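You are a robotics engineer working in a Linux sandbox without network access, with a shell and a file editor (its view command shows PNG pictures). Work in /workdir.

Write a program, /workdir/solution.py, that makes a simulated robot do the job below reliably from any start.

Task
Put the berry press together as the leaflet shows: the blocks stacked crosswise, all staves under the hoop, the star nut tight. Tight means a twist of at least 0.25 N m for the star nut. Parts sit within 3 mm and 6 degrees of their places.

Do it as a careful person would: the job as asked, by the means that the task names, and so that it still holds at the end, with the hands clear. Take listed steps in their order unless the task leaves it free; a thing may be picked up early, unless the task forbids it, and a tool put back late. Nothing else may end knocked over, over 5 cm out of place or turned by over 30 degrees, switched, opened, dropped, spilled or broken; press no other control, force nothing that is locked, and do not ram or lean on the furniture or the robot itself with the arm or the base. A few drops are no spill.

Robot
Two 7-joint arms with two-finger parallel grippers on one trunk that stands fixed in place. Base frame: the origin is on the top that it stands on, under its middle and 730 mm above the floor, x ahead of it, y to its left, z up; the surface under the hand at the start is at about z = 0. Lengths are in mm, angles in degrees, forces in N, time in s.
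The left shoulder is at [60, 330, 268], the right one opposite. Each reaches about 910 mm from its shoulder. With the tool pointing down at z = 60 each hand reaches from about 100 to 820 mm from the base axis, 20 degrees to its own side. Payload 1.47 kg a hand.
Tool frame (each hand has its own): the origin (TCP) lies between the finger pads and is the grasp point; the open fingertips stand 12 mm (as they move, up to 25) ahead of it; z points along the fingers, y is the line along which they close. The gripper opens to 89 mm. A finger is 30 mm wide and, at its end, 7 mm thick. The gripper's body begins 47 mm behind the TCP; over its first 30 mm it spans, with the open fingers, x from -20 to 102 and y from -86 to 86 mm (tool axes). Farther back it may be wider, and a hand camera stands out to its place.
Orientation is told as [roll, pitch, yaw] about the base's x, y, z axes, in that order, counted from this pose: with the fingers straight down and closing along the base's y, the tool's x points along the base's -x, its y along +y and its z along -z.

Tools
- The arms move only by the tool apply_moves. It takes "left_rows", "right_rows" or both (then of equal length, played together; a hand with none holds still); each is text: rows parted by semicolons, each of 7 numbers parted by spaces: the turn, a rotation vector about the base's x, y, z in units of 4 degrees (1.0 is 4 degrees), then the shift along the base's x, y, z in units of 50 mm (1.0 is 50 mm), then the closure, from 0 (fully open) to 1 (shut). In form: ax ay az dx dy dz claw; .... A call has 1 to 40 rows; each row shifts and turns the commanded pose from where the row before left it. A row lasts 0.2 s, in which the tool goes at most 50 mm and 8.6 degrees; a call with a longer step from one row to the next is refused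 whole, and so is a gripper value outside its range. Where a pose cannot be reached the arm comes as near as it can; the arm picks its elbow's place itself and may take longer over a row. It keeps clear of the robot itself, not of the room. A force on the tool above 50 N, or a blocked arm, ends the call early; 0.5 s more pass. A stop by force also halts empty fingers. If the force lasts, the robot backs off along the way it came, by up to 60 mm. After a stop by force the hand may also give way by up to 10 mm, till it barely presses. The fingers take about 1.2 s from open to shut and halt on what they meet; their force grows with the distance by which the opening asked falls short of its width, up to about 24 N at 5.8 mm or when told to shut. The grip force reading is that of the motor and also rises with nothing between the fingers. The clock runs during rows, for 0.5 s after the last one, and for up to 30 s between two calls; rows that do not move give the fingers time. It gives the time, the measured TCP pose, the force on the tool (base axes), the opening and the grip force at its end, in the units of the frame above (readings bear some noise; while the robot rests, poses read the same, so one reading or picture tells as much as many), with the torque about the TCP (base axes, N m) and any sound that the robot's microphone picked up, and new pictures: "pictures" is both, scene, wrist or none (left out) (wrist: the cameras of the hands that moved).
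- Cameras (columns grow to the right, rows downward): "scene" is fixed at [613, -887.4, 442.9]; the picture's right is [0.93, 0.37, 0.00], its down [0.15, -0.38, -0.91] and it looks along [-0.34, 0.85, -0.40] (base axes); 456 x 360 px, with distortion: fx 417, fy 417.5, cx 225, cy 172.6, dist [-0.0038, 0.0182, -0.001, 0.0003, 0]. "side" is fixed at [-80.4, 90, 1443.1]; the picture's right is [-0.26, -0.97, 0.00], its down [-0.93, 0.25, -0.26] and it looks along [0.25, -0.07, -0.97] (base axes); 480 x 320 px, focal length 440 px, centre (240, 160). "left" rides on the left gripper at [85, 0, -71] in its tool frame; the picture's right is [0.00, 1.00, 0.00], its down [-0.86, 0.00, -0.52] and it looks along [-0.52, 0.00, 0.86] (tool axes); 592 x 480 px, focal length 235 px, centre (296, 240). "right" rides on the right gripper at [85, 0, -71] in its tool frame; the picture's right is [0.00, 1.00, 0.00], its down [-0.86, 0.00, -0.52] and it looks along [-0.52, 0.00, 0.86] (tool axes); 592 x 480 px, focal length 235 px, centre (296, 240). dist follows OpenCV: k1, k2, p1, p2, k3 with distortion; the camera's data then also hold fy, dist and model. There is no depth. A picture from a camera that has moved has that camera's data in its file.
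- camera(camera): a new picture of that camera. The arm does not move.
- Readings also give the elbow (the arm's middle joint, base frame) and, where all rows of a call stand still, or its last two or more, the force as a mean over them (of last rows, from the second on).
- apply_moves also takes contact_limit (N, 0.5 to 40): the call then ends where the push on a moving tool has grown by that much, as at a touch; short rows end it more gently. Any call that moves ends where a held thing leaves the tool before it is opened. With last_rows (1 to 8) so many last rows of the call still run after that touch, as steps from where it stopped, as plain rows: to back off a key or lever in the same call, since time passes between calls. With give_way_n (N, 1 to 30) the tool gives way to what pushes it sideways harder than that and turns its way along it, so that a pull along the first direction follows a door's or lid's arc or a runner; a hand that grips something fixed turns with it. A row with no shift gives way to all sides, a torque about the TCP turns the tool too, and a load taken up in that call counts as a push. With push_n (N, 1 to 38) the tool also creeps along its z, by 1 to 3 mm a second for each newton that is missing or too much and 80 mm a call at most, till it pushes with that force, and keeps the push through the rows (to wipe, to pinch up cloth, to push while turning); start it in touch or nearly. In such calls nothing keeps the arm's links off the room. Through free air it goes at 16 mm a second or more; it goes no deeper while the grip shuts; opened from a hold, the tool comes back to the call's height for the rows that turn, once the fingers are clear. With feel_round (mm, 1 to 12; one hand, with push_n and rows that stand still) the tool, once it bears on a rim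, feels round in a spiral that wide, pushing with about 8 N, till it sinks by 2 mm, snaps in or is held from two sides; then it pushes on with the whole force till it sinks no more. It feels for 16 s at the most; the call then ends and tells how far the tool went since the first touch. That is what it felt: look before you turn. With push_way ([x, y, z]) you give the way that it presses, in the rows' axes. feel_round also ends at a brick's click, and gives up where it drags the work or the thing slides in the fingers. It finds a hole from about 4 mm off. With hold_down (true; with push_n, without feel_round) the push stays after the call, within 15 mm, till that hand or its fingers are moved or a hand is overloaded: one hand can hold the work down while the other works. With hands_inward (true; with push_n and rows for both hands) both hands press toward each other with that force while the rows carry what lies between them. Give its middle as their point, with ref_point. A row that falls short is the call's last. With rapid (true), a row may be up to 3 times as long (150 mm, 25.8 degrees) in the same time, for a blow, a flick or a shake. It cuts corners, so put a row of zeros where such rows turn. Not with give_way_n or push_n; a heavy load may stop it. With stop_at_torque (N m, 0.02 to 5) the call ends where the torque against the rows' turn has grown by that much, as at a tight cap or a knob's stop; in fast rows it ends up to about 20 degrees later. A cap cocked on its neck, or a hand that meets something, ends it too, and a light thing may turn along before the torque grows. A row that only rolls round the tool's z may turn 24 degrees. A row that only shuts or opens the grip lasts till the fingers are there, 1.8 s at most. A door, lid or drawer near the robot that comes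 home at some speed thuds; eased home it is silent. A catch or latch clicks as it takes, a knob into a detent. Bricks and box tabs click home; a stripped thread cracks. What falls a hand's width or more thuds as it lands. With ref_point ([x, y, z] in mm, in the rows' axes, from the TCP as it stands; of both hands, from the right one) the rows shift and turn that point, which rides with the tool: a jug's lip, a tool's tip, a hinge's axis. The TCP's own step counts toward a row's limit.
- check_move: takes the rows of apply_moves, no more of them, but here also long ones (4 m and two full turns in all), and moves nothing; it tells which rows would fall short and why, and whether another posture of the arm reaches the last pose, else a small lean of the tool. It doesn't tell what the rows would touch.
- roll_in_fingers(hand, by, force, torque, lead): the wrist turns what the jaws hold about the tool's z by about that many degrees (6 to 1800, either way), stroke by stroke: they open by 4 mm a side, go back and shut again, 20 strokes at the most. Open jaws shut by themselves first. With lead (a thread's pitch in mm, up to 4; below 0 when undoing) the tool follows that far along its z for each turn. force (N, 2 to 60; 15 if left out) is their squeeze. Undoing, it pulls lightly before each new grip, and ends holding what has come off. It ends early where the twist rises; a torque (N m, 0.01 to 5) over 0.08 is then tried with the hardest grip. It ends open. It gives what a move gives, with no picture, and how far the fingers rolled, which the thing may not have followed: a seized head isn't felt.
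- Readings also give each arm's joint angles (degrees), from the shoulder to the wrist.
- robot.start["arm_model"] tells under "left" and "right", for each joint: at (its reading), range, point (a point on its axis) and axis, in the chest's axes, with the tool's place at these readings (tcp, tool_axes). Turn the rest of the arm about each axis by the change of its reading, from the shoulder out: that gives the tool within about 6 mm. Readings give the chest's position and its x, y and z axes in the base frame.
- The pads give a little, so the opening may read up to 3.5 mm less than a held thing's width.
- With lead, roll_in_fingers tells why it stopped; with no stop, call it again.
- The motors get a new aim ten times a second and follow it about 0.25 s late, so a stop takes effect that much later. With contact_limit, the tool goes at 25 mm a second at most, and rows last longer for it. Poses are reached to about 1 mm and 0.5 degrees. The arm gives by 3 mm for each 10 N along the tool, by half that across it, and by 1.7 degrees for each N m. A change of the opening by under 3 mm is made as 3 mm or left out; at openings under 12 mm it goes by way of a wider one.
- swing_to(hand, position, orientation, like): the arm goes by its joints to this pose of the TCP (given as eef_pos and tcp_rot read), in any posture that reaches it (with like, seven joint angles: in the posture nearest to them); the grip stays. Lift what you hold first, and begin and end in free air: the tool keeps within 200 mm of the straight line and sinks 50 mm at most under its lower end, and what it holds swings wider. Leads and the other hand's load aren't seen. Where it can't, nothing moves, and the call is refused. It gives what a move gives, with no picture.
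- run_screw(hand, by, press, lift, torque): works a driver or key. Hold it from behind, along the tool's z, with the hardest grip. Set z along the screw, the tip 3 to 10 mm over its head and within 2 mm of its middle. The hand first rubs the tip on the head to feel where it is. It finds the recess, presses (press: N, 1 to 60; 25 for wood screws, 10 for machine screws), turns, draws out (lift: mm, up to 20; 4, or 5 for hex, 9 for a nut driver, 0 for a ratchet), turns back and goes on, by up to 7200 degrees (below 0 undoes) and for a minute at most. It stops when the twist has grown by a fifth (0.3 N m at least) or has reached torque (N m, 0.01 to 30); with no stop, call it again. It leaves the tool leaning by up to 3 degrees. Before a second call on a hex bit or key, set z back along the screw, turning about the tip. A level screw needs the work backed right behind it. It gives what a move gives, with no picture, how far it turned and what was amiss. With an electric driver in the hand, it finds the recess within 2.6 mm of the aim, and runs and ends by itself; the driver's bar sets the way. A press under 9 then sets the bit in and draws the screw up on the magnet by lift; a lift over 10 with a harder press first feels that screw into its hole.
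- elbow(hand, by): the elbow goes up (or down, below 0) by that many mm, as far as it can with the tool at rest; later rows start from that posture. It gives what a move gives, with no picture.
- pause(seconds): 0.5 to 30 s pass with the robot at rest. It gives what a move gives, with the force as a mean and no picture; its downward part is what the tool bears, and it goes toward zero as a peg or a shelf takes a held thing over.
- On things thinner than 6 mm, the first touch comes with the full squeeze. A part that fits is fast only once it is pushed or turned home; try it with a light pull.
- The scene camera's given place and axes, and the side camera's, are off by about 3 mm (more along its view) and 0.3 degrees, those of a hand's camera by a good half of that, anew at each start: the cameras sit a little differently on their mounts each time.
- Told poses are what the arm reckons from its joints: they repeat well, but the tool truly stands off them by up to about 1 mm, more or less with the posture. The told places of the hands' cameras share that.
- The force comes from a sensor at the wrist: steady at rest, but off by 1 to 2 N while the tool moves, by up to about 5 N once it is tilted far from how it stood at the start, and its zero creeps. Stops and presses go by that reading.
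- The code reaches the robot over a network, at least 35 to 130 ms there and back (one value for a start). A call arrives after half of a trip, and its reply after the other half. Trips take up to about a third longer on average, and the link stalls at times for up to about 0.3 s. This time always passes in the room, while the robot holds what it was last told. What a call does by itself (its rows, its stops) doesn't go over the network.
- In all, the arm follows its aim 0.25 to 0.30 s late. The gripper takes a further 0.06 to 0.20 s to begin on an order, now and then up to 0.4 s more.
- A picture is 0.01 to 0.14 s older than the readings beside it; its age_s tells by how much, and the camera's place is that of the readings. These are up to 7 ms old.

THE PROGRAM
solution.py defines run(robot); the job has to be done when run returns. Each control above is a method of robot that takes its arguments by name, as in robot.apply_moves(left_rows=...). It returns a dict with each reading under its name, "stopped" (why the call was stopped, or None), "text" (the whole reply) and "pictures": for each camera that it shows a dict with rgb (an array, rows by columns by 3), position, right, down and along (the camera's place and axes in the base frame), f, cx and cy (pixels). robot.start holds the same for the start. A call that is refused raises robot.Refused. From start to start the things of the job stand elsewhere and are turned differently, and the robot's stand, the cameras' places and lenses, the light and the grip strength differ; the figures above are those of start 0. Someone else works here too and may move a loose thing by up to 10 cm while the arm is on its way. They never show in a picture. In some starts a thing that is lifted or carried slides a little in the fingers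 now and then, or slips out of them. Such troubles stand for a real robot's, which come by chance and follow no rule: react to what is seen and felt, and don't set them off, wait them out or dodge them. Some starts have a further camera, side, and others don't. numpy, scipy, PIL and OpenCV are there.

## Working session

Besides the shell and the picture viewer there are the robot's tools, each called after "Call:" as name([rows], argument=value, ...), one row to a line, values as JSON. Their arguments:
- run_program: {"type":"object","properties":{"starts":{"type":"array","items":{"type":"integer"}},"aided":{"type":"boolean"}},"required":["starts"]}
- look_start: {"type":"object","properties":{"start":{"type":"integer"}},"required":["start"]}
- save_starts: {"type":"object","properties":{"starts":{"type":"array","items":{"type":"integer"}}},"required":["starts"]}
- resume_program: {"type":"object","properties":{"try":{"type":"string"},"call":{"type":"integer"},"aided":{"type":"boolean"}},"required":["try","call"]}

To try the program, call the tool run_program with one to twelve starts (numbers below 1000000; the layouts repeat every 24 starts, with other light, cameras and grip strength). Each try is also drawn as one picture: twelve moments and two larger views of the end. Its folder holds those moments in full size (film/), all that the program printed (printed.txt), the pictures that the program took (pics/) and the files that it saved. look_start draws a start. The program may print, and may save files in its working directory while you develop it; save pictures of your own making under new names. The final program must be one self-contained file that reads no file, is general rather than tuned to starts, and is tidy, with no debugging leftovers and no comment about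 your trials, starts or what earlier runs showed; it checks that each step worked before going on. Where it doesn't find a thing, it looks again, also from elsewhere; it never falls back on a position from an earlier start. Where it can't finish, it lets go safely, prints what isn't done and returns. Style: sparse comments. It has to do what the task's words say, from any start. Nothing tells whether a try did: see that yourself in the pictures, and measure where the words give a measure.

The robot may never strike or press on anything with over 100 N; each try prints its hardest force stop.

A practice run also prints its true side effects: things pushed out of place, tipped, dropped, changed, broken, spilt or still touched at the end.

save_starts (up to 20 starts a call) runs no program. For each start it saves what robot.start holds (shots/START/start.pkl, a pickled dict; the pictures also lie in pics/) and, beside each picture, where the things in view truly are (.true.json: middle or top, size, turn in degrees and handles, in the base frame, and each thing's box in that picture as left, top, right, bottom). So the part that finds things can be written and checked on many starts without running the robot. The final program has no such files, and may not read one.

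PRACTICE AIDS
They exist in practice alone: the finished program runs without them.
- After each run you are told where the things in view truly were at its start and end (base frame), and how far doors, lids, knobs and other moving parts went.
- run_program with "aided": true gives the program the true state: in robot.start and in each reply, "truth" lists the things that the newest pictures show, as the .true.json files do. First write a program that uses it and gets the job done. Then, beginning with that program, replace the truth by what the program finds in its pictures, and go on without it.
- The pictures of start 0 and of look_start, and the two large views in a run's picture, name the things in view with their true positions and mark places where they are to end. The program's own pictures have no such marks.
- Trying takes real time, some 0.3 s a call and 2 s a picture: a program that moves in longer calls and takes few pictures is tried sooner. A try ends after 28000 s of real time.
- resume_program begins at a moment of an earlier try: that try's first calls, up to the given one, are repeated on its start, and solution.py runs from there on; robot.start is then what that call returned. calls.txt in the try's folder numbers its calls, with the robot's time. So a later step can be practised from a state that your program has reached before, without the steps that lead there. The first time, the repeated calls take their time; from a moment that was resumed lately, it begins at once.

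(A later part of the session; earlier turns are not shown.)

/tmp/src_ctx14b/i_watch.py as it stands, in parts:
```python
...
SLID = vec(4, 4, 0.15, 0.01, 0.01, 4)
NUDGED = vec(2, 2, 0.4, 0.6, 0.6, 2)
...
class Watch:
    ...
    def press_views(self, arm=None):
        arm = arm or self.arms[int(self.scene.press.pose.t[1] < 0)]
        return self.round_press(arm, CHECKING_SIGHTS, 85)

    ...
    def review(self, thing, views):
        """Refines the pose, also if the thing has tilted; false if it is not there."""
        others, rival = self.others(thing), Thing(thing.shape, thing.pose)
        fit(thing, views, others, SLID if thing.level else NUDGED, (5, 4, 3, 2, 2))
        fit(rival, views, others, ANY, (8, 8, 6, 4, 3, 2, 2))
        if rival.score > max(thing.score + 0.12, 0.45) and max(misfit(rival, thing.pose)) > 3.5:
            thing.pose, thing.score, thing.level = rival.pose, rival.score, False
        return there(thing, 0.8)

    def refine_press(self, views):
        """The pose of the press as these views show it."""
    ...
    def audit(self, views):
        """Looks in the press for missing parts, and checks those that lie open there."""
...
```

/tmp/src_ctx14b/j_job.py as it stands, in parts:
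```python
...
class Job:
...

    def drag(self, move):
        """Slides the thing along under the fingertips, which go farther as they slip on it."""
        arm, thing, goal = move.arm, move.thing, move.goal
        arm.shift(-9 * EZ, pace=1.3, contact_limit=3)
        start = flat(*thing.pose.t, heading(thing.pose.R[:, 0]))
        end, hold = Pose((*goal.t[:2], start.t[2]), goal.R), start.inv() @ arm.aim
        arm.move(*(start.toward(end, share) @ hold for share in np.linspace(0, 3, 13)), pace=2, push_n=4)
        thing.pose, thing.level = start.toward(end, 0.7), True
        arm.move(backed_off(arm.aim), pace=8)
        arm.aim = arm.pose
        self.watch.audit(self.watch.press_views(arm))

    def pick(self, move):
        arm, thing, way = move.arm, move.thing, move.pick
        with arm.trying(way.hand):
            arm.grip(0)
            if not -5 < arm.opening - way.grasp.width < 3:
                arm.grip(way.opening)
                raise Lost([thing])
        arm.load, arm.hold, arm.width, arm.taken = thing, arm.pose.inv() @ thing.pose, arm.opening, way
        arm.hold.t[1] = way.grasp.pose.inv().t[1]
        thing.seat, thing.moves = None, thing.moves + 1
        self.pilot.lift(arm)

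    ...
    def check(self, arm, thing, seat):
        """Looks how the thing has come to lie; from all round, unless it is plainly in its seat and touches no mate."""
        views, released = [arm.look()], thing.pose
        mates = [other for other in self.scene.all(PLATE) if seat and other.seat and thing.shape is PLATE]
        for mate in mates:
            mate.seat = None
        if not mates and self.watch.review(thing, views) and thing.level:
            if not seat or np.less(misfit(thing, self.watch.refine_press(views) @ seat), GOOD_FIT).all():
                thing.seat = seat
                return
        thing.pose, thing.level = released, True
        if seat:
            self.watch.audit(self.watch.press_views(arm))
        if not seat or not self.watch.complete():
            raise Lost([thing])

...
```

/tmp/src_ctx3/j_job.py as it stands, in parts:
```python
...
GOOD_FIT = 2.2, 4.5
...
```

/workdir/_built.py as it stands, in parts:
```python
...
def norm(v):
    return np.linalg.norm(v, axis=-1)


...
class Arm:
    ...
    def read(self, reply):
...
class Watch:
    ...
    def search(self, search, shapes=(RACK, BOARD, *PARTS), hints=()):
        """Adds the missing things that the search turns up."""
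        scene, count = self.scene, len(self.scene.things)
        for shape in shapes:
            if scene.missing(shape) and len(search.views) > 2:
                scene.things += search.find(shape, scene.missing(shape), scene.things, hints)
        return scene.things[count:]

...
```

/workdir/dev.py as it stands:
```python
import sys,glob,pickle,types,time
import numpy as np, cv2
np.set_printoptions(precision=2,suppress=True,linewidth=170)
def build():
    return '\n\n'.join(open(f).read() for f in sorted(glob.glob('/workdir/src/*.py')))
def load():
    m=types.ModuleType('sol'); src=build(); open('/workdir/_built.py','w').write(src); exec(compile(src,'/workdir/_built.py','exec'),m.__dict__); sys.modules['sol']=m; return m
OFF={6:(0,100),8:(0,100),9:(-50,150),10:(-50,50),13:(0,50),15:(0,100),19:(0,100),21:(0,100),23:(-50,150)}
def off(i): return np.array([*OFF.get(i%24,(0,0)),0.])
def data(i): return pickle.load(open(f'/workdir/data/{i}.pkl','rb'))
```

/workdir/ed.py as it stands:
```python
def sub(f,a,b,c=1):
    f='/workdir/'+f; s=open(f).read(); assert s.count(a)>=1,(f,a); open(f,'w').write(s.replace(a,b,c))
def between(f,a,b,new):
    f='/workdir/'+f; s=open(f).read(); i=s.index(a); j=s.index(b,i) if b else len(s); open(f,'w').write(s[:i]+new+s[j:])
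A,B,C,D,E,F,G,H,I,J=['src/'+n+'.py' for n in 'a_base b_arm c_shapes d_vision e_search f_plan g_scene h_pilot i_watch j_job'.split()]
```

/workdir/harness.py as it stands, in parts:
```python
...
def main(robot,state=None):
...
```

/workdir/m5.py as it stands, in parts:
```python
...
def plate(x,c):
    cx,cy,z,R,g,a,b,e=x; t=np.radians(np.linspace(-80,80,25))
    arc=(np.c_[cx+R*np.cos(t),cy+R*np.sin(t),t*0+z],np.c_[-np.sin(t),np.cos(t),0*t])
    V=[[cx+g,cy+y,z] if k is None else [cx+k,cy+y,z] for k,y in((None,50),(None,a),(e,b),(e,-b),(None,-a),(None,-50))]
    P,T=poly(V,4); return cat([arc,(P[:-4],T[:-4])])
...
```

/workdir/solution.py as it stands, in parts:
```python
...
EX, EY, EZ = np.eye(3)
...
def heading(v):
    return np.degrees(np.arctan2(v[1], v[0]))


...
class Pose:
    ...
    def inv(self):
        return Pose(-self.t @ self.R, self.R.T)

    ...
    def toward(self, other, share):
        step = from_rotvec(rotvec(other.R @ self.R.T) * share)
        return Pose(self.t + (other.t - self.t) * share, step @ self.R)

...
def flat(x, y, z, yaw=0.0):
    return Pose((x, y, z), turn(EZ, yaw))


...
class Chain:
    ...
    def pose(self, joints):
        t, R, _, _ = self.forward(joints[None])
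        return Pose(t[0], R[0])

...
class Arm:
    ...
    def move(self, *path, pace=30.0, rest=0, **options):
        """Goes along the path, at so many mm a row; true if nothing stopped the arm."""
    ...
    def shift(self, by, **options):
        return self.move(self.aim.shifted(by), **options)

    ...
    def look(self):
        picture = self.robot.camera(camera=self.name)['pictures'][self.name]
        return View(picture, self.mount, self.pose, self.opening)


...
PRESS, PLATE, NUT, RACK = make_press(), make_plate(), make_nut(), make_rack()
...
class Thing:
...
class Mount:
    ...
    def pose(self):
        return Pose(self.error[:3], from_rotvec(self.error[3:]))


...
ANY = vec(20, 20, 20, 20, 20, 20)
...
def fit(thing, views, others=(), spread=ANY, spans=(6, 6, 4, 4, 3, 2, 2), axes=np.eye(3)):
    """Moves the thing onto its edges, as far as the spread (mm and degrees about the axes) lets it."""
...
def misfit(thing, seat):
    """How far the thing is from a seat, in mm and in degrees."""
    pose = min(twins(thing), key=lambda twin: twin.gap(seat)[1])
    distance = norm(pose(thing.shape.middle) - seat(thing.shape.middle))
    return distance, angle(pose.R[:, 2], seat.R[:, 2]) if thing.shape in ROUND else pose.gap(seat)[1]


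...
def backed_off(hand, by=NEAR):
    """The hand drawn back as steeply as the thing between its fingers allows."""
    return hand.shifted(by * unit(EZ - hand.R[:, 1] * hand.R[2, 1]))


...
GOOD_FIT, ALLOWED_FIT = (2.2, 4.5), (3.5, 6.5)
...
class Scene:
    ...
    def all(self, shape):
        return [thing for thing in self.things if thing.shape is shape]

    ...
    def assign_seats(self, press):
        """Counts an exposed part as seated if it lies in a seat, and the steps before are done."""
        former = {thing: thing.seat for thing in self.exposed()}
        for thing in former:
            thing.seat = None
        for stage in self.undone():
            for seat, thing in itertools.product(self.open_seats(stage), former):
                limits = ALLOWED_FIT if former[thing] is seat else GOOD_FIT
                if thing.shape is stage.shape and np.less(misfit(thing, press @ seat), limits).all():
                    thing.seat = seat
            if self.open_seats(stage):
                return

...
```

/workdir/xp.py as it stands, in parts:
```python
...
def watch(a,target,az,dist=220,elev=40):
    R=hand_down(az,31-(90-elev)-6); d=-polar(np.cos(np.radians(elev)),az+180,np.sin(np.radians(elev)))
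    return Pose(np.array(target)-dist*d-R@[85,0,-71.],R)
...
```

```bash
cd /workdir && grep -A9 'PLAN drag' runs/043_start12/log.txt | cut -c1-170 | head -50; grep -A9 'PLAN drag' runs/047_start67/log.txt | cut -c1-170 | head -44;  grep -A9 'PLAN drag' runs/056_start141/log.txt | cut -c1-170 | head -24; cat /tmp/stub_full.py
```

```text
   1     0    1 PLAN drag 0.1s half plate (367.3 -70.8 48.1) y-87.0 t0.0 sc0.62L right (339.7 -74.1 49.9) gap 8.7
   2   329    2       . apply r (340.4 -23.0 220.3) (0.1 23.2 90.1) F (-0.4 0.2 -0.7) op 0.0 j7 108 
   3   332    5       . swing r (372.8 -70.1 210.9) (0.2 -0.2 -177.0) F (-0.2 -0.1 0.1) op 0.0 j7 36 
   6   335    9       . apply r (373.5 -70.9 133.1) (0.2 -0.2 -177.1) F (-0.2 0.0 0.0) op 0.0 j7 37 
   7   335    9    refine half plate (367.4 -69.8 47.6) y-87.0 t0.0 sc0.63L moved (0.1 1.0 0.0) 0.0 ERR(0.4 1.2 -0.4) true y-86.0 t0 
   8   339   12       . apply r (373.7 -69.7 83.3) (0.2 -0.2 -177.1) F (0.0 -0.1 0.0) op 0.0 j7 37 
   9   340   17       . apply r (373.7 -69.8 80.9) (0.2 -0.2 -177.1) F (-0.3 -0.3 0.8) op 0.0 j7 37 stopped in row 5 (right hand): TOUCH
  10   342   34       . apply r (371.0 -75.5 80.6) (-0.4 0.1 178.2) F (0.0 2.0 4.0) op 0.0 j7 41 
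  11   344   38       . apply r (370.2 -77.8 128.0) (-0.2 0.1 178.1) F (0.0 -0.1 -0.1) op 0.0 j7 41 
  12   346   39       . apply r (370.0 -77.4 193.1) (-0.2 0.1 178.1) F (0.1 0.0 -0.2) op 0.0 j7 40 
--
  30   374   66 PLAN drag 0.1s half plate (367.6 -71.0 47.6) y-87.4 t0.0 sc0.63L right (339.9 -73.6 49.9) gap 8.8
  31   376   67       . apply r (339.6 -23.7 219.4) (0.0 23.2 90.0) F (-0.4 0.0 -0.7) op 0.0 j7 150 
  32   379   70       . swing r (373.8 -71.1 211.6) (0.0 -0.1 -177.2) F (-0.5 0.2 0.2) op 0.0 j7 36 
  35   383   74       . apply r (373.6 -71.0 132.9) (0.0 -0.1 -177.2) F (0.1 -0.1 0.1) op 0.0 j7 36 
  36   383   74    refine half plate (367.7 -71.0 47.6) y-87.1 t0.0 sc0.61L moved (0.1 -0.1 0.0) 0.3 ERR(-0.3 1.0 -0.4) true y-87.0 t0 
  37   386   77       . apply r (373.6 -71.1 83.1) (0.0 -0.1 -177.2) F (-0.1 -0.2 0.2) op 0.0 j7 37 
  38   387   82       . apply r (373.8 -71.1 80.6) (0.0 0.0 -177.2) F (-0.3 -0.3 0.6) op 0.0 j7 37 stopped in row 4 (right hand): TOUCH
  39   390   99       . apply r (372.2 -74.2 80.7) (-0.1 0.1 178.3) F (1.1 1.2 5.2) op 0.0 j7 41 
  40   392  104       . apply r (370.3 -75.8 128.0) (-0.1 0.1 178.3) F (0.1 0.0 -0.2) op 0.0 j7 41 
  41   393  105       . apply r (370.4 -75.6 192.8) (-0.1 0.1 178.3) F (0.6 -0.1 -0.3) op 0.0 j7 40 
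--
  58   410  121 PLAN drag 0.0s half plate (367.4 -71.8 47.4) y-87.7 t0.1 sc0.65L right (339.8 -74.1 49.9) gap 8.8
  59   412  123       . apply r (340.3 -22.7 218.1) (-0.1 23.0 89.8) F (-0.6 0.5 -0.7) op 0.0 j7 123 
  60   415  125       . swing r (373.6 -72.1 210.9) (0.0 0.0 -177.8) F (0.1 0.0 0.2) op 0.0 j7 37 
  63   419  129       . apply r (373.3 -71.5 132.8) (0.0 0.0 -177.9) F (-0.1 0.0 0.2) op 0.0 j7 37 
  64   419  130    refine half plate (367.6 -71.0 47.6) y-87.5 t0.0 sc0.61L moved (0.2 0.6 0.0) 0.2 ERR(-0.4 1.0 -0.4) true y-87.0 t0 
  65   422  132       . apply r (373.6 -70.3 83.2) (0.0 0.0 -177.4) F (0.0 0.0 0.2) op 0.0 j7 37 
  66   423  137       . apply r (373.8 -70.3 80.7) (0.0 0.0 -177.4) F (0.1 0.1 0.5) op 0.0 j7 37 stopped in row 4 (right hand): TOUCH
  67   426  154       . apply r (371.8 -75.1 80.6) (-0.3 0.0 178.5) F (1.3 1.3 3.4) op 0.0 j7 40 
  68   428  158       . apply r (370.4 -76.3 128.3) (-0.3 0.0 178.5) F (-0.1 0.0 -0.1) op 0.0 j7 40 
  69   429  159       . apply r (369.9 -77.0 193.0) (0.0 0.0 178.5) F (-0.6 -0.4 -0.5) op 0.0 j7 40 
--
  86   446  175 PLAN drag 0.0s half plate (367.6 -72.2 47.7) y-88.0 t0.1 sc0.64L right (339.7 -74.2 49.9) gap 8.8
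  87   448  177       . apply r (340.7 -23.6 218.8) (0.3 23.0 89.8) F (-0.6 0.4 -0.6) op 0.0 j7 123 
  88   451  179       . swing r (373.9 -71.8 210.6) (0.2 -0.1 -178.0) F (-0.1 -0.2 0.3) op 0.0 j7 37 
  91   455  183       . apply r (373.9 -71.5 133.0) (0.2 -0.2 -178.1) F (0.0 -0.1 0.3) op 0.0 j7 38 
  92   455  184    refine half plate (368.0 -71.7 47.6) y-87.9 t0.0 sc0.63L moved (0.4 0.5 -0.0) 0.2 ERR(-0.0 0.3 -0.4) true y-88.0 t0 
  93   458  186       . apply r (374.1 -71.3 83.2) (0.2 -0.1 -178.1) F (-0.2 0.0 0.5) op 0.0 j7 38 
  94   459  191       . apply r (374.1 -71.2 80.7) (0.2 -0.1 -178.1) F (-0.1 -0.2 0.9) op 0.0 j7 38 stopped in row 4 (right hand): TOUCH
  95   462  208       . apply r (371.3 -75.3 80.4) (-0.1 0.0 179.0) F (0.8 2.0 3.4) op 0.0 j7 40 
  96   464  212       . apply r (370.3 -76.6 128.6) (-0.2 0.1 179.0) F (0.0 0.2 0.3) op 0.0 j7 40 
  97   465  213       . apply r (369.7 -76.5 192.3) (-0.2 0.1 179.0) F (0.0 -0.1 0.3) op 0.0 j7 40 
--
 115   484  231 PLAN drag 0.0s half plate (368.0 -71.8 47.6) y-88.2 t0.0 sc0.59L right (339.8 -73.7 49.9) gap 8.7
 116   486  232       . apply r (340.0 -23.0 219.5) (-0.3 22.9 89.9) F (-0.5 0.4 -0.6) op 0.0 j7 149 
 117   489  235       . swing r (374.4 -71.8 211.7) (-0.1 0.2 -178.2) F (-0.1 0.0 0.1) op 0.0 j7 38 
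 120   493  239       . apply r (374.1 -71.6 133.0) (-0.1 0.1 -178.3) F (-0.1 -0.1 0.4) op 0.0 j7 38 
 121   493  239    refine half plate (367.9 -71.7 47.6) y-88.3 t0.0 sc0.62L moved (-0.0 0.2 0.0) 0.1 ERR(-0.1 1.3 -0.4) true y-88.0 t0 
 122   496  242       . apply r (373.8 -71.7 82.6) (-0.1 0.1 -178.3) F (0.0 0.1 0.3) op 0.0 j7 38 
 301   373  525 PLAN drag 0.0s half plate (315.6 29.3 47.3) y85.0 t0.1 sc0.63L right (339.8 25.5 49.9) gap 5.7
 302   377  527       . swing l (269.5 470.2 349.9) (0.0 0.1 -79.9) F (-0.3 0.1 -0.1) op 88.9 j7 66 
 303   379  528       . apply r (269.2 -470.6 350.1) (0.1 0.0 80.0) F (-0.1 -0.5 0.1) op 0.0 j7 66 
 304   384  531       . swing r (308.7 29.9 211.1) (0.2 -0.1 -5.0) F (-0.2 -0.3 0.2) op 0.0 j7 -120 
 307   388  535       . apply r (308.8 29.8 132.7) (0.0 -0.1 -5.1) F (-0.2 -0.1 0.4) op 0.0 j7 -119 
 308   388  536    refine half plate (314.8 29.0 47.6) y84.4 t0.0 sc0.62L moved (-0.8 -0.6 -0.0) 0.5  
 309   391  538       . apply r (308.1 29.0 82.6) (0.0 0.0 -5.6) F (-0.1 -0.4 0.0) op 0.0 j7 -119 
 310   392  540       . apply r (308.2 29.1 80.7) (0.0 0.0 -5.6) F (0.0 -0.3 0.6) op 0.0 j7 -119 stopped in row 4 (right hand): TOUCH
 311   395  553       . apply r (306.5 18.7 80.7) (0.3 -0.1 10.8) F (-0.6 1.5 3.7) op 0.0 j7 -136 
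 312   397  556       . apply r (306.3 17.2 127.9) (0.2 -0.1 10.7) F (-0.3 -0.5 0.0) op 0.0 j7 -136 
--
 328   418  571 PLAN drag 0.0s half plate (314.0 22.2 47.8) y91.3 t0.1 sc0.62L left (339.6 25.6 49.9) gap 6.9
 329   421  573       . swing r (270.2 -470.0 349.8) (0.0 0.1 80.0) F (0.0 -0.3 0.1) op 88.9 j7 66 
 330   423  574       . apply l (269.4 470.2 350.1) (0.0 0.0 -80.0) F (-0.3 -0.1 0.2) op 0.0 j7 66 
 331   428  577       . swing l (307.8 21.6 210.9) (-0.1 -0.1 1.4) F (-0.5 0.3 0.4) op 0.0 j7 -128 
 334   432  580       . apply l (307.9 21.7 132.7) (-0.1 -0.1 1.5) F (-0.3 0.1 0.2) op 0.0 j7 -128 
 335   432  581    refine half plate (313.7 22.3 47.6) y90.7 t0.0 sc0.66L moved (-0.4 -0.1 -0.0) 0.6  
 336   435  583       . apply l (307.4 22.3 83.1) (-0.1 -0.1 0.5) F (-0.4 0.2 0.4) op 0.0 j7 -128 
 337   437  586       . apply l (307.4 22.3 80.3) (-0.1 -0.1 0.5) F (-0.8 0.5 1.0) op 0.0 j7 -128 stopped in row 4 (left hand): TOUCH
 338   440  600       . apply l (307.8 31.7 80.6) (-0.2 -0.2 -1.6) F (0.3 -1.0 3.9) op 0.0 j7 -131 
 339   442  603       . apply l (307.5 33.5 127.9) (-0.1 -0.2 -1.8) F (-0.2 -0.1 0.1) op 0.0 j7 -132 
--
 356   461  618 PLAN drag 0.1s half plate (313.9 28.0 47.5) y87.9 t0.0 sc0.52L right (340.0 25.5 49.9) gap 7.3
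 357   464  620       . swing l (269.4 469.8 350.1) (0.1 -0.2 -79.8) F (-0.5 0.0 0.3) op 88.9 j7 66 
 358   466  621       . apply r (270.1 -469.9 349.9) (0.1 0.1 80.0) F (-0.1 -0.2 0.1) op 0.0 j7 66 
 359   471  624       . swing r (307.9 28.1 210.5) (-0.2 -0.1 -2.1) F (-0.4 -0.2 -0.1) op 0.0 j7 -123 
 362   474  628       . apply r (307.9 28.4 132.2) (-0.2 0.0 -2.2) F (-0.4 0.0 0.2) op 0.0 j7 -122 
 363   474  628    refine half plate (313.5 29.7 47.6) y87.8 t0.0 sc0.59L moved (-0.4 1.8 -0.0) 0.0  
 364   478  631       . apply r (307.2 30.2 82.2) (-0.2 0.0 -2.2) F (-0.5 -0.3 0.2) op 0.0 j7 -121 
 365   479  634       . apply r (307.2 30.4 80.5) (-0.2 0.0 -2.2) F (-0.2 -0.6 0.7) op 0.0 j7 -121 stopped in row 4 (right hand): TOUCH
 366   482  648       . apply r (309.9 19.0 80.6) (0.2 0.0 3.9) F (-2.4 1.6 5.8) op 0.0 j7 -129 
 367   484  651       . apply r (309.8 16.7 127.2) (0.2 0.0 3.9) F (-0.4 -0.3 0.1) op 0.0 j7 -130 
--
 382   501  664 PLAN drag 0.0s half plate (315.3 23.0 47.9) y91.0 t0.2 sc0.60L right (339.4 25.7 49.9) gap 5.3
 383   504  666       . apply r (339.3 75.6 219.9) (0.3 23.1 90.2) F (-0.5 -0.8 -0.3) op 0.0 j7 153 
 384   510  670       . swing r (308.8 23.0 211.1) (0.0 0.0 1.0) F (-0.2 -0.2 -0.1) op 0.0 j7 -127 
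 387   514  674       . apply r (309.4 22.7 133.8) (0.0 0.0 0.9) F (-0.2 -0.4 0.0) op 0.0 j7 -126 
 388   514  674    refine half plate (315.2 23.2 47.6) y90.9 t0.0 sc0.68L moved (-0.1 0.1 0.0) 0.1  
 389   517  677       . apply r (309.4 22.9 82.9) (0.0 0.0 0.9) F (-0.5 -0.3 0.1) op 0.0 j7 -125 
 390   518  680       . apply r (309.3 22.6 80.6) (0.0 0.0 0.9) F (-0.5 -0.1 0.4) op 0.0 j7 -126 stopped in row 4 (right hand): TOUCH
 391   522  692       . apply r (305.2 31.3 80.5) (0.1 -0.1 -2.4) F (0.5 -2.5 4.4) op 0.0 j7 -121 
 392   524  695       . apply r (304.2 31.4 128.5) (0.1 -0.1 -2.4) F (-0.3 -0.3 -0.1) op 0.0 j7 -122 
 393   526  696       . apply r (304.1 32.4 191.7) (0.1 -0.1 -2.4) F (-0.2 -0.4 0.1) op 0.0 j7 -122 
--
 238   333  524 PLAN drag 0.0s half plate (367.1 28.2 47.1) y-85.6 t0.1 sc0.68L left (341.2 25.5 49.9) gap 7.3
 239   336  525       . apply l (341.1 -26.3 219.5) (0.0 23.2 -90.1) F (0.6 0.1 -0.2) op 0.0 j7 152 
 240   339  528       . swing l (373.9 28.7 211.0) (-0.1 0.0 -175.7) F (0.6 -0.3 -0.2) op 0.0 j7 48 
 243   342  532       . apply l (373.0 28.3 133.2) (-0.2 -0.1 -175.6) F (0.6 -0.3 -0.3) op 0.0 j7 48 
 244   342  533    refine half plate (367.7 28.1 47.6) y-85.5 t0.0 sc0.63L moved (0.5 -0.2 -0.0) 0.1 ERR(1.7 0.1 -0.4) true y-85.0 t0 
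 245   346  536       . apply l (373.6 28.6 82.8) (-0.1 0.0 -175.6) F (0.6 -0.4 -0.5) op 0.0 j7 49 
 246   347  540       . apply l (374.0 28.1 80.6) (-0.1 0.0 -175.6) F (0.7 -0.2 0.4) op 0.0 j7 49 stopped in row 4 (left hand): TOUCH
 247   351  561       . apply l (371.8 19.4 80.8) (-0.1 0.2 171.3) F (1.2 2.7 4.2) op 0.0 j7 37 
 248   353  565       . apply l (371.1 18.9 128.4) (-0.1 0.2 171.4) F (0.7 -0.1 -0.3) op 0.0 j7 37 
 250   354  566       . apply l (370.8 19.4 192.9) (-0.1 0.2 171.4) F (0.8 -0.3 -0.6) op 0.0 j7 36 
--
 266   372  584 PLAN drag 0.0s half plate (367.3 28.6 47.0) y-85.8 t0.1 sc0.68L left (341.2 26.1 49.9) gap 7.5
 267   374  585       . apply l (341.4 -24.9 221.0) (-0.1 22.6 -90.5) F (0.6 -0.1 -0.1) op 0.0 j7 116 
 268   377  588       . swing l (373.7 29.1 211.4) (0.0 0.0 -175.9) F (0.5 0.8 0.0) op 0.0 j7 48 
 271   381  592       . apply l (373.6 29.0 132.9) (0.0 0.0 -175.9) F (0.5 0.0 -0.4) op 0.0 j7 48 
 272   381  593    refine half plate (367.9 27.9 47.6) y-85.8 t0.0 sc0.64L moved (0.6 -0.8 -0.0) 0.0 ERR(1.9 0.9 -0.4) true y-86.0 t0 
 273   384  595       . apply l (374.0 28.2 82.8) (0.0 0.0 -175.9) F (0.6 0.0 -0.2) op 0.0 j7 48 
 274   386  599       . apply l (374.4 28.0 80.5) (0.0 0.0 -175.9) F (0.9 0.0 -0.2) op 0.0 j7 48 stopped in row 4 (left hand): TOUCH
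 275   389  617       . apply l (372.5 21.4 80.7) (0.0 0.1 171.6) F (1.5 2.1 4.2) op 0.0 j7 37 
 276   391  620       . apply l (370.8 20.9 128.0) (0.0 0.1 171.6) F (0.2 0.3 -0.4) op 0.0 j7 37 
 278   392  622       . apply l (370.8 21.6 193.1) (0.0 0.1 171.6) F (0.7 -0.1 0.0) op 0.0 j7 36 
exec(open('/workdir/harness.py').read())
ST['limit']=14; ST['back']=4
def run(robot): main(robot)
```

```bash
cd /workdir && cp -r src /tmp/src_ctx15a && python - <<'E'
from ed import *
sub(G,"""                limits = ALLOWED_FIT if former[thing] is seat else GOOD_FIT
""","""                limits = ALLOWED_FIT if former[thing] is seat and thing.shape is not PLATE else GOOD_FIT
""")
sub(J,"""        mates = [other for other in self.scene.all(PLATE) if seat and other.seat and thing.shape is PLATE]
        for mate in mates:
            mate.seat = None
        if not mates and self.watch.review(thing, views) and thing.level:
""","""        mated = seat and thing.shape is PLATE and any(plate.seat for plate in self.scene.all(PLATE))
        if not mated and self.watch.review(thing, views) and thing.level:
""")
between(J,'    def drag(self, move):','    def pick(self, move):','''    def drag(self, move):
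        """Slides the thing along under the fingertips; in steps and by sight, as they may slip on it."""
        arm, thing = move.arm, move.thing
        arm.shift(-9 * EZ, pace=1.3, contact_limit=3)
        for _ in range(4):
            views = [arm.look()]
            self.watch.review(thing, views)
            seat = self.watch.refine_press(views) @ move.goal.seat
            start = flat(*thing.pose.t[:2], seat.t[2], heading(thing.pose.R[:, 0]))
            thing.pose, thing.level, hold = start, True, start.inv() @ arm.aim
            if np.less(misfit(thing, seat), (1.2, 2.5)).all():
                break
            arm.move(*(start.toward(seat, share) @ hold for share in np.linspace(0, 1, 6)), pace=2, push_n=4)
            thing.pose = start.toward(seat, 0.5)
        arm.move(backed_off(arm.aim), pace=8)
        arm.aim = arm.pose
        self.watch.audit(self.watch.press_views(arm))

''')
sub(I,"""        fit(thing, views, others, SLID if thing.level else NUDGED, (5, 4, 3, 2, 2))
        fit(rival, views, others, ANY, (8, 8, 6, 4, 3, 2, 2))
""","""        slides = [Thing(PLATE, thing.pose @ Pose(by * EX)) for by in (-3.5, 3.5) if thing.shape is PLATE]
        for probe in (thing, *slides):
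            fit(probe, views, others, SLID if thing.level else NUDGED, (5, 4, 3, 2, 2))
            if probe.score > thing.score + 0.02:
                thing.pose, thing.score = probe.pose, probe.score
        fit(rival, views, others, ANY, (8, 8, 6, 4, 3, 2, 2))
""")
E
sed -n '/def drag(self, move)/,/def pick/p' src/j_job.py; sed -n '/def review/,/def refine_press/p' src/i_watch.py
for r in 039_start12:239 047_start67:301 056_start141:238 054_start130:479; do ls runs/${r%:*}/ov/*plan.state | grep -E "0?${r#*:}_"; done; grep -n ' 32[678]\.' runs/039_start12/calls.txt; grep ' 37[234]\.' runs/047_start67/calls.txt; grep ' 33[234]\.' runs/056_start141/calls.txt;  grep ' 61[789]\.' runs/054_start130/calls.txt; cat runs/043_start12/solution.py
```

```text
    def drag(self, move):
        """Slides the thing along under the fingertips; in steps and by sight, as they may slip on it."""
        arm, thing = move.arm, move.thing
        arm.shift(-9 * EZ, pace=1.3, contact_limit=3)
        for _ in range(4):
            views = [arm.look()]
            self.watch.review(thing, views)
            seat = self.watch.refine_press(views) @ move.goal.seat
            start = flat(*thing.pose.t[:2], seat.t[2], heading(thing.pose.R[:, 0]))
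            thing.pose, thing.level, hold = start, True, start.inv() @ arm.aim
            if np.less(misfit(thing, seat), (1.2, 2.5)).all():
                break
            arm.move(*(start.toward(seat, share) @ hold for share in np.linspace(0, 1, 6)), pace=2, push_n=4)
            thing.pose = start.toward(seat, 0.5)
        arm.move(backed_off(arm.aim), pace=8)
        arm.aim = arm.pose
        self.watch.audit(self.watch.press_views(arm))

    def pick(self, move):
    def review(self, thing, views):
        """Refines the pose, also if the thing has tilted; false if it is not there."""
        others, rival = self.others(thing), Thing(thing.shape, thing.pose)
        slides = [Thing(PLATE, thing.pose @ Pose(by * EX)) for by in (-3.5, 3.5) if thing.shape is PLATE]
        for probe in (thing, *slides):
            fit(probe, views, others, SLID if thing.level else NUDGED, (5, 4, 3, 2, 2))
            if probe.score > thing.score + 0.02:
                thing.pose, thing.score = probe.pose, probe.score
        fit(rival, views, others, ANY, (8, 8, 6, 4, 3, 2, 2))
        if rival.score > max(thing.score + 0.12, 0.45) and max(misfit(rival, thing.pose)) > 3.5:
            thing.pose, thing.score, thing.level = rival.pose, rival.score, False
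        return there(thing, 0.8)

    def refine_press(self, views):
runs/039_start12/ov/0239_plan.state
runs/047_start67/ov/0301_plan.state
runs/056_start141/ov/0238_plan.state
runs/054_start130/ov/0479_plan.state
238:238 326.8 s apply_moves
239:239 326.9 s camera
299 373.1 s apply_moves
300 373.1 s camera
237 333.4 s apply_moves
238 333.4 s camera
478 618.2 s apply_moves
479 618.3 s camera
exec(open('/workdir/harness.py').read())
def run(robot):
    robot=Proxy(robot); d=pickle.load(open('/workdir/runs/039_start12/ov/0239_plan.state','rb')); robot.start={**d['start'],**robot.start}
    J=Job(robot); restore(J,d); arm=J.arms[1]
    def truth():
        arm.look(); L=sorted([k for k in ST['truth'] if 'plate' in k['name'] or 'strainer' in k['name']],key=lambda k:-k['centre'][0])
        log('TRUTH',[(k['centre'],k['yaw'],k['tilt']) for k in L]); k=L[0]
        return flat(*(vec(*k['centre'])-polar(26,k['yaw']+90))[:2],39.6,k['yaw'])
    for deg in (0,30,-30):
        if deg:
            pl=truth(); hand=hand_at(pl(vec(0,32,19)),hand_down(heading(pl.R[:,0])-90),0); top=raised(backed_off(hand))
            arm.grip(0); J.pilot.fly(arm,top,arm.chain.solve([top])[0][0]); arm.move(backed_off(hand),hand,contact_limit=4,pace=8)
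            arm.shift(-9*EZ,pace=1.3,contact_limit=3); a=arm.aim
            arm.move(*(a.turned(turn(EZ,deg*s),J.scene.press.pose.t) for s in np.linspace(0,1,9)),pace=2,push_n=4)
            arm.shift(50*EZ,pace=8); arm.aim=arm.pose
            truth()
            for t in J.scene.all(PLATE): t.seat=None; J.scene.things.remove(t)
            J.watch.audit(J.watch.press_views(arm))
        for k in range(5):
            truth()
            if J.scene.undone()[0] is not STAGES[1]: break
            try: J.recover(); J.step(STAGES[1])
            except Lost as e: J.doubts.append(e.things)
            except Trouble: pass
```

```bash
cd /workdir && python - <<'E'
from ed import *
sub(J,"""            thing.pose, thing.level, hold = start, True, start.inv() @ arm.aim
            if np.less(misfit(thing, seat), (1.2, 2.5)).all():
                break
""","""            thing.pose, thing.level, hold = start, True, start.inv() @ arm.aim
            slip = norm((hold.t - move.pick.grasp.pose.t)[:2])
            if slip > 7 or np.less(misfit(thing, seat), (1.2, 2.5)).all():
                break
""")
E
cat > solution.py <<'E'
exec(open('/workdir/harness.py').read())
ST['limit']=14; ST['back']=4; ST['upto']=4
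import re
K=int(re.search(r'start(\d+)',os.getcwd()).group(1))
def run(robot): main(robot,'/workdir/runs/'+{12:'039_start12/ov/0239',67:'047_start67/ov/0301',141:'056_start141/ov/0238',130:'054_start130/ov/0479'}[K]+'_plan.state')
E
```

```text
(no output)
```

Call:
resume_program(try="047_start67", call=300, aided=true)

```text
start 67: the program ran to its end; ended at 3211 s after 2758 calls; force stops 0; side effects: press plate on the floor; picture: runs/061_start67/film.png
truly, at the start (base frame, mm): round strainer middle [338.0, 213.0, 18.0], turned 111.0 degrees; half pressing plate middle [377.0, 461.0, 13.0], turned -179.0 degrees; half pressing plate middle [264.0, 377.0, 16.0], turned 81.0 degrees; press block middle [149.0, 410.0, 17.0], turned 159.0 degrees; press block middle [154.0, 13.0, 17.0], turned 54.0 degrees; press block middle [153.0, 123.0, 18.0], turned 22.0 degrees; press block middle [209.0, -280.0, 21.0], turned 155.0 degrees; red thrust disc middle [404.0, -159.0, 13.0], turned -172.0 degrees; basket stave middle [486.0, -8.0, 58.0], turned -108.0 degrees; basket stave middle [494.0, 196.0, 58.0], turned -86.0 degrees; basket stave middle [536.0, 298.0, 50.0], turned 81.0 degrees; basket stave middle [498.0, 405.0, 58.0], turned -109.0 degrees; basket stave middle [385.0, 410.0, 58.0], turned 11.0 degrees; basket stave middle [554.0, 131.0, 30.0], turned 92.0 degrees; basket stave middle [497.0, -56.0, 58.0], turned 41.0 degrees; basket stave middle [580.0, -299.0, 6.0], turned -81.0 degrees
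truly, at the end (base frame, mm): round strainer middle [340.0, 26.0, 46.0], turned 97.0 degrees; half pressing plate middle [366.0, 25.0, 48.0], turned -89.0 degrees; half pressing plate middle [-459.0, -1121.0, -722.0], turned -164.0 degrees; press block middle [149.0, 410.0, 17.0], turned 159.0 degrees; press block middle [154.0, 13.0, 17.0], turned 54.0 degrees; press block middle [152.0, 123.0, 18.0], turned 22.0 degrees; press block middle [209.0, -280.0, 21.0], turned 155.0 degrees; red thrust disc middle [404.0, -159.0, 13.0], turned -172.0 degrees; basket stave middle [486.0, -8.0, 58.0], turned -108.0 degrees; basket stave middle [494.0, 196.0, 58.0], turned -86.0 degrees; basket stave middle [536.0, 298.0, 50.0], turned 81.0 degrees; basket stave middle [498.0, 405.0, 58.0], turned -109.0 degrees; basket stave middle [385.0, 410.0, 58.0], turned 11.0 degrees; basket stave middle [554.0, 131.0, 30.0], turned 92.0 degrees; basket stave middle [497.0, -56.0, 58.0], turned 41.0 degrees; basket stave middle [580.0, -299.0, 6.0], turned -81.0 degrees
Stopped: no headway with the half plates.
Not done: half plates, lower blocks, upper blocks, thrust disc, staves, hoop, star nut, tightening the star nut
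```

Call:
resume_program(try="039_start12", call=239, aided=true)

```text
start 12: the program ran to its end; ended at 872 s after 475 calls; force stops 0; side effects: none; picture: runs/062_start12/film.png
truly, at the start (base frame, mm): round strainer middle [360.0, 110.0, 18.0], turned -90.0 degrees; half pressing plate middle [391.0, 260.0, 16.0], turned -90.0 degrees; half pressing plate middle [306.0, 260.0, 16.0], turned -90.0 degrees; press block middle [67.0, 195.0, 13.0], turned -15.0 degrees; press block middle [182.0, 105.0, 21.0], turned -62.0 degrees; press block middle [120.0, -158.0, 13.0], turned -155.0 degrees; press block middle [249.0, -309.0, 21.0], turned -173.0 degrees; red thrust disc middle [390.0, -245.0, 13.0], turned -90.0 degrees; basket stave middle [506.0, 133.0, 58.0], turned -80.0 degrees; basket stave middle [561.0, 7.0, 14.0], turned 94.0 degrees; basket stave middle [470.0, 193.0, 58.0], turned -90.0 degrees; basket stave middle [506.0, 315.0, 58.0], turned -158.0 degrees; basket stave middle [543.0, 255.0, 50.0], turned 115.0 degrees; basket stave middle [459.0, -53.0, 58.0], turned -95.0 degrees; basket stave middle [501.0, -136.0, 58.0], turned 100.0 degrees; basket stave middle [470.0, -343.0, 58.0], turned -90.0 degrees
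truly, at the end (base frame, mm): round strainer middle [339.0, -75.0, 46.0], turned 127.0 degrees; half pressing plate middle [313.0, -75.0, 48.0], turned 88.0 degrees; half pressing plate middle [368.0, -74.0, 48.0], turned -91.0 degrees; press block middle [67.0, 195.0, 13.0], turned -15.0 degrees; press block middle [182.0, 105.0, 21.0], turned -62.0 degrees; press block middle [120.0, -158.0, 13.0], turned -155.0 degrees; press block middle [249.0, -309.0, 21.0], turned -173.0 degrees; red thrust disc middle [390.0, -245.0, 13.0], turned -90.0 degrees; basket stave middle [506.0, 133.0, 58.0], turned -80.0 degrees; basket stave middle [560.0, 7.0, 14.0], turned 94.0 degrees; basket stave middle [470.0, 193.0, 58.0], turned -90.0 degrees; basket stave middle [506.0, 315.0, 58.0], turned -158.0 degrees; basket stave middle [543.0, 255.0, 50.0], turned 115.0 degrees; basket stave middle [459.0, -53.0, 58.0], turned -95.0 degrees; basket stave middle [501.0, -136.0, 58.0], turned 100.0 degrees; basket stave middle [470.0, -343.0, 58.0], turned -90.0 degrees
ABORT 2 seated, best 2
```

```bash
cd /workdir; grep -vE '^\s*[0-9]+\s+[0-9]+\s+[0-9]+\s+\. ' runs/061_start67/log.txt | cut -c1-190 | head -70
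```

```text
 301     0  258 PLAN drag 0.1s half plate (315.6 29.3 47.3) y85.0 t0.1 sc0.63L right (339.8 25.5 49.9) gap 5.7
 306   380  264   GONE ['half plate (315.6 29.3 47.6) y85.0 t0.0 sc0.63L']
 306   380  264 TROUBLE could not make out or take hold of: half plate
 306   380  264 FIND ([array([315.59,  29.32,  47.6 ])],) 0
 363   425  302   GONE ['half plate (315.6 29.3 47.6) y85.0 t0.0 sc0.63L']
 379   447  320 AUDIT 5
 379   447  320    press moved (0.9 0.5 0.0) 0.07 (340.7 26.0 7.6 0.1 -0.3 -0.0)
 463   530  405    CHECK left hand would fall short: row 3, 4, 5 (row 3: the arm would meet the robot's body; short by 26.0 mm and 0.0 degrees; another posture of the arm reaches the last po
 488   560  428    CHECK right hand would fall short: row 3, 4, 5 (row 3: the arm would meet the robot's body; short by 26.0 mm and 0.0 degrees; another posture of the arm reaches the last p
 502   574  466 SURVEY  ['(1.6 -0.5 2.6 2.1 1.2 0.9)', '(0.6 1.4 -0.5 -0.1 0.2 0.2)'] missing [('half plate', 1)]
 502   574  466      star nut (289.9 -170.6 31.5) y43.7 t0.0 sc0.61L 
 502   574  466      stave (493.8 196.4 57.8) y92.6 t0.0 sc0.58L ERR(-0.2 0.4 -0.2) true y-86.0 t0
 502   574  466 PLAN half plates 0.1s half plate (377.6 461.1 12.0) y-179.4 t10.9 sc0.61 left final to (340.7 26.0 49.9) gap 4.1 3.0 cost 15.6 0.0 8.2 w 48.3 op 70.3 60.3 tilt 10 0
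 509   615  490    refine half plate (377.5 461.3 12.1) y-179.3 t11.1 sc0.67 moved (-0.1 0.2 0.0) 0.1 ERR(0.5 0.3 -0.9) true y-179.0 t12 
 515   628  503    load half plate (366.6 26.4 176.0) y-89.9 t0.1 sc0.55 in hand (-0.4 -0.2 -0.2) (0.0 0.0 0.2) ERR(-0.4 -0.6 -1.0) true y-89.0 t1
 515   628  503    press moved (-1.0 -1.1 0.0) 0.07 (339.7 24.9 8.2 0.0 -0.0 0.0)
 517   632  509    load half plate (365.6 25.3 70.0) y-90.0 t0.1 sc0.44 in hand (-0.3 -0.1 -0.0) (0.0 0.1 0.1) ERR(-0.4 0.3 -1.0) true y-89.0 t1
 517   632  509    press moved (-0.1 0.5 0.0) 0.19 (339.6 25.4 8.1 0.0 -0.1 0.2)
 518   637  515   LOWER  calls 1 height 3.4 side (0.0 0.0)
 521   640  520    refine half plate (366.5 24.5 47.7) y-88.4 t0.1 sc0.49L moved (0.7 -1.1 -0.0) 1.4 ERR(0.5 -0.5 -0.3) true y-89.0 t0 True
 521   640  520    press moved (1.1 -0.9 0.0) 0.14 (340.7 24.5 8.6 -0.0 -0.1 0.1)
 521   640  520   CHECK half plate (366.5 24.5 47.7) y-88.4 t0.1 sc0.49L seated (0.1 1.6) ERR(0.5 -0.5 -0.3) true y-89.0 t0 
 521   640  520 PLAN failed half plates could not make out or take hold of: a part
 521   640  520 TROUBLE could not make out or take hold of: a part
 521   640  520 FIND ([],) 0
 595   705  581 AUDIT 5
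 595   705  581    press moved (-0.2 1.3 0.0) 0.06 (340.5 25.8 7.6 0.1 -0.2 0.0)
 595   705  585    refine half plate (366.1 25.2 47.7) y-89.1 t0.1 sc0.63L moved (-0.2 -0.2 -0.0) 0.7 ERR(0.1 0.2 -0.3) true y-89.0 t0 True
 679   790  677    CHECK left hand would fall short: row 3, 4, 5 (row 3: the arm would meet the robot's body; short by 26.0 mm and 0.0 degrees; another posture of the arm reaches the last po
 704   818  703    CHECK right hand would fall short: row 3, 4, 5 (row 3: the arm would meet the robot's body; short by 26.0 mm and 0.0 degrees; another posture of the arm reaches the last p
 718   833  746 SURVEY  ['(1.6 -0.5 2.6 2.1 1.2 0.9)', '(0.6 1.4 -0.5 -0.1 0.2 0.2)'] missing [('half plate', 1)]
 718   833  746      stave (493.8 196.4 57.9) y-87.5 t180.0 sc0.59L ERR(-0.2 0.4 -0.1) true y-86.0 t0
 718   833  746 PLAN failed half plates could not make out or take hold of: a part
 718   833  746 TROUBLE could not make out or take hold of: a part
 718   833  746 FIND ([],) 1
 808   937  827 AUDIT 5
 808   937  827    press moved (0.0 0.0 0.0) 0.01 (340.5 25.8 7.7 0.0 -0.2 0.0)
 808   937  830    refine half plate (366.0 25.5 47.7) y-89.1 t0.1 sc0.62L moved (-0.1 0.3 0.0) 0.0 ERR(-0.0 0.5 -0.3) true y-89.0 t0 True
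 818   948  838    CHECK left hand would fall short: row 3, 4, 5 (row 3: the arm would meet the robot's body; short by 26.0 mm and 0.0 degrees; another posture of the arm reaches the last po
 843   975  858    CHECK right hand would fall short: row 3, 4, 5 (row 3: the arm would meet the robot's body; short by 26.0 mm and 0.0 degrees; another posture of the arm reaches the last p
 913  1056  961 SURVEY  ['(1.6 -0.5 2.6 2.1 1.2 0.9)', '(0.6 1.4 -0.5 -0.1 0.2 0.2)'] missing [('half plate', 1)]
 913  1056  961      stave (494.0 196.5 57.9) y-87.8 t180.0 sc0.58L ERR(0.0 0.5 -0.1) true y-86.0 t0
 913  1056  961 PLAN failed half plates could not make out or take hold of: a part
 913  1056  961 TROUBLE could not make out or take hold of: a part
 913  1056  961 FIND ([],) 2
 924  1096  984    CHECK left hand would fall short: row 3, 4, 5 (row 3: the arm would meet the robot's body; short by 26.0 mm and 0.0 degrees; another posture of the arm reaches the last po
 949  1125 1006    CHECK right hand would fall short: row 3, 4, 5 (row 3: the arm would meet the robot's body; short by 26.0 mm and 0.0 degrees; another posture of the arm reaches the last p
 979  1162 1038 AUDIT 5
 979  1162 1038    press moved (-0.2 0.3 0.0) 0.02 (340.3 26.1 7.5 0.1 -0.2 -0.0)
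 979  1162 1042    refine half plate (365.9 25.6 47.7) y-89.0 t0.1 sc0.62L moved (0.1 -0.3 -0.0) 0.2 ERR(-0.1 0.6 -0.3) true y-89.0 t0 True
1108  1267 1176 SURVEY  ['(1.6 -0.5 2.6 2.1 1.2 0.9)', '(0.6 1.4 -0.5 -0.1 0.2 0.2)'] missing [('half plate', 1)]
1108  1267 1176      stave (493.8 196.3 57.9) y-87.2 t180.0 sc0.55L ERR(-0.2 0.3 -0.1) true y-86.0 t0
1108  1267 1176 PLAN failed half plates could not make out or take hold of: a part
1108  1267 1176 TROUBLE could not make out or take hold of: a part
1108  1267 1176 FIND ([],) 0
1180  1361 1250 AUDIT 5
1180  1361 1251    press moved (0.3 -0.2 0.0) 0.03 (340.6 25.9 7.5 0.1 -0.1 0.0)
1180  1361 1254    refine half plate (366.1 25.5 47.7) y-89.1 t0.1 sc0.63L moved (-0.0 0.2 -0.0) 0.2 ERR(0.1 0.5 -0.3) true y-89.0 t0 True
1264  1447 1350    CHECK left hand would fall short: row 3, 4, 5 (row 3: the arm would meet the robot's body; short by 26.0 mm and 0.0 degrees; another posture of the arm reaches the last po
1289  1476 1374    CHECK right hand would fall short: row 3, 4, 5 (row 3: the arm would meet the robot's body; short by 26.0 mm and 0.0 degrees; another posture of the arm reaches the last p
1303  1490 1422 SURVEY  ['(1.6 -0.5 2.6 2.1 1.2 0.9)', '(0.6 1.4 -0.5 -0.1 0.2 0.2)'] missing [('half plate', 1)]
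1303  1490 1422      stave (493.7 196.3 57.8) y-87.1 t180.0 sc0.59L ERR(-0.3 0.3 -0.2) true y-86.0 t0
1303  1490 1422 PLAN failed half plates could not make out or take hold of: a part
1303  1490 1422 TROUBLE could not make out or take hold of: a part
1303  1490 1422 FIND ([],) 1
1393  1593 1513 AUDIT 5
1393  1593 1513    press moved (-0.4 0.1 0.0) 0.07 (340.2 26.0 7.2 0.1 -0.1 -0.0)
1393  1593 1516    refine half plate (365.7 25.6 47.7) y-89.3 t0.1 sc0.62L moved (0.0 0.0 -0.0) 0.1 ERR(-0.3 0.6 -0.3) true y-89.0 t0 True
1403  1604 1525    CHECK left hand would fall short: row 3, 4, 5 (row 3: the arm would meet the robot's body; short by 26.0 mm and 0.0 degrees; another posture of the arm reaches the last po
1428  1633 1548    CHECK right hand would fall short: row 3, 4, 5 (row 3: the arm would meet the robot's body; short by 26.0 mm and 0.0 degrees; another posture of the arm reaches the last p
```

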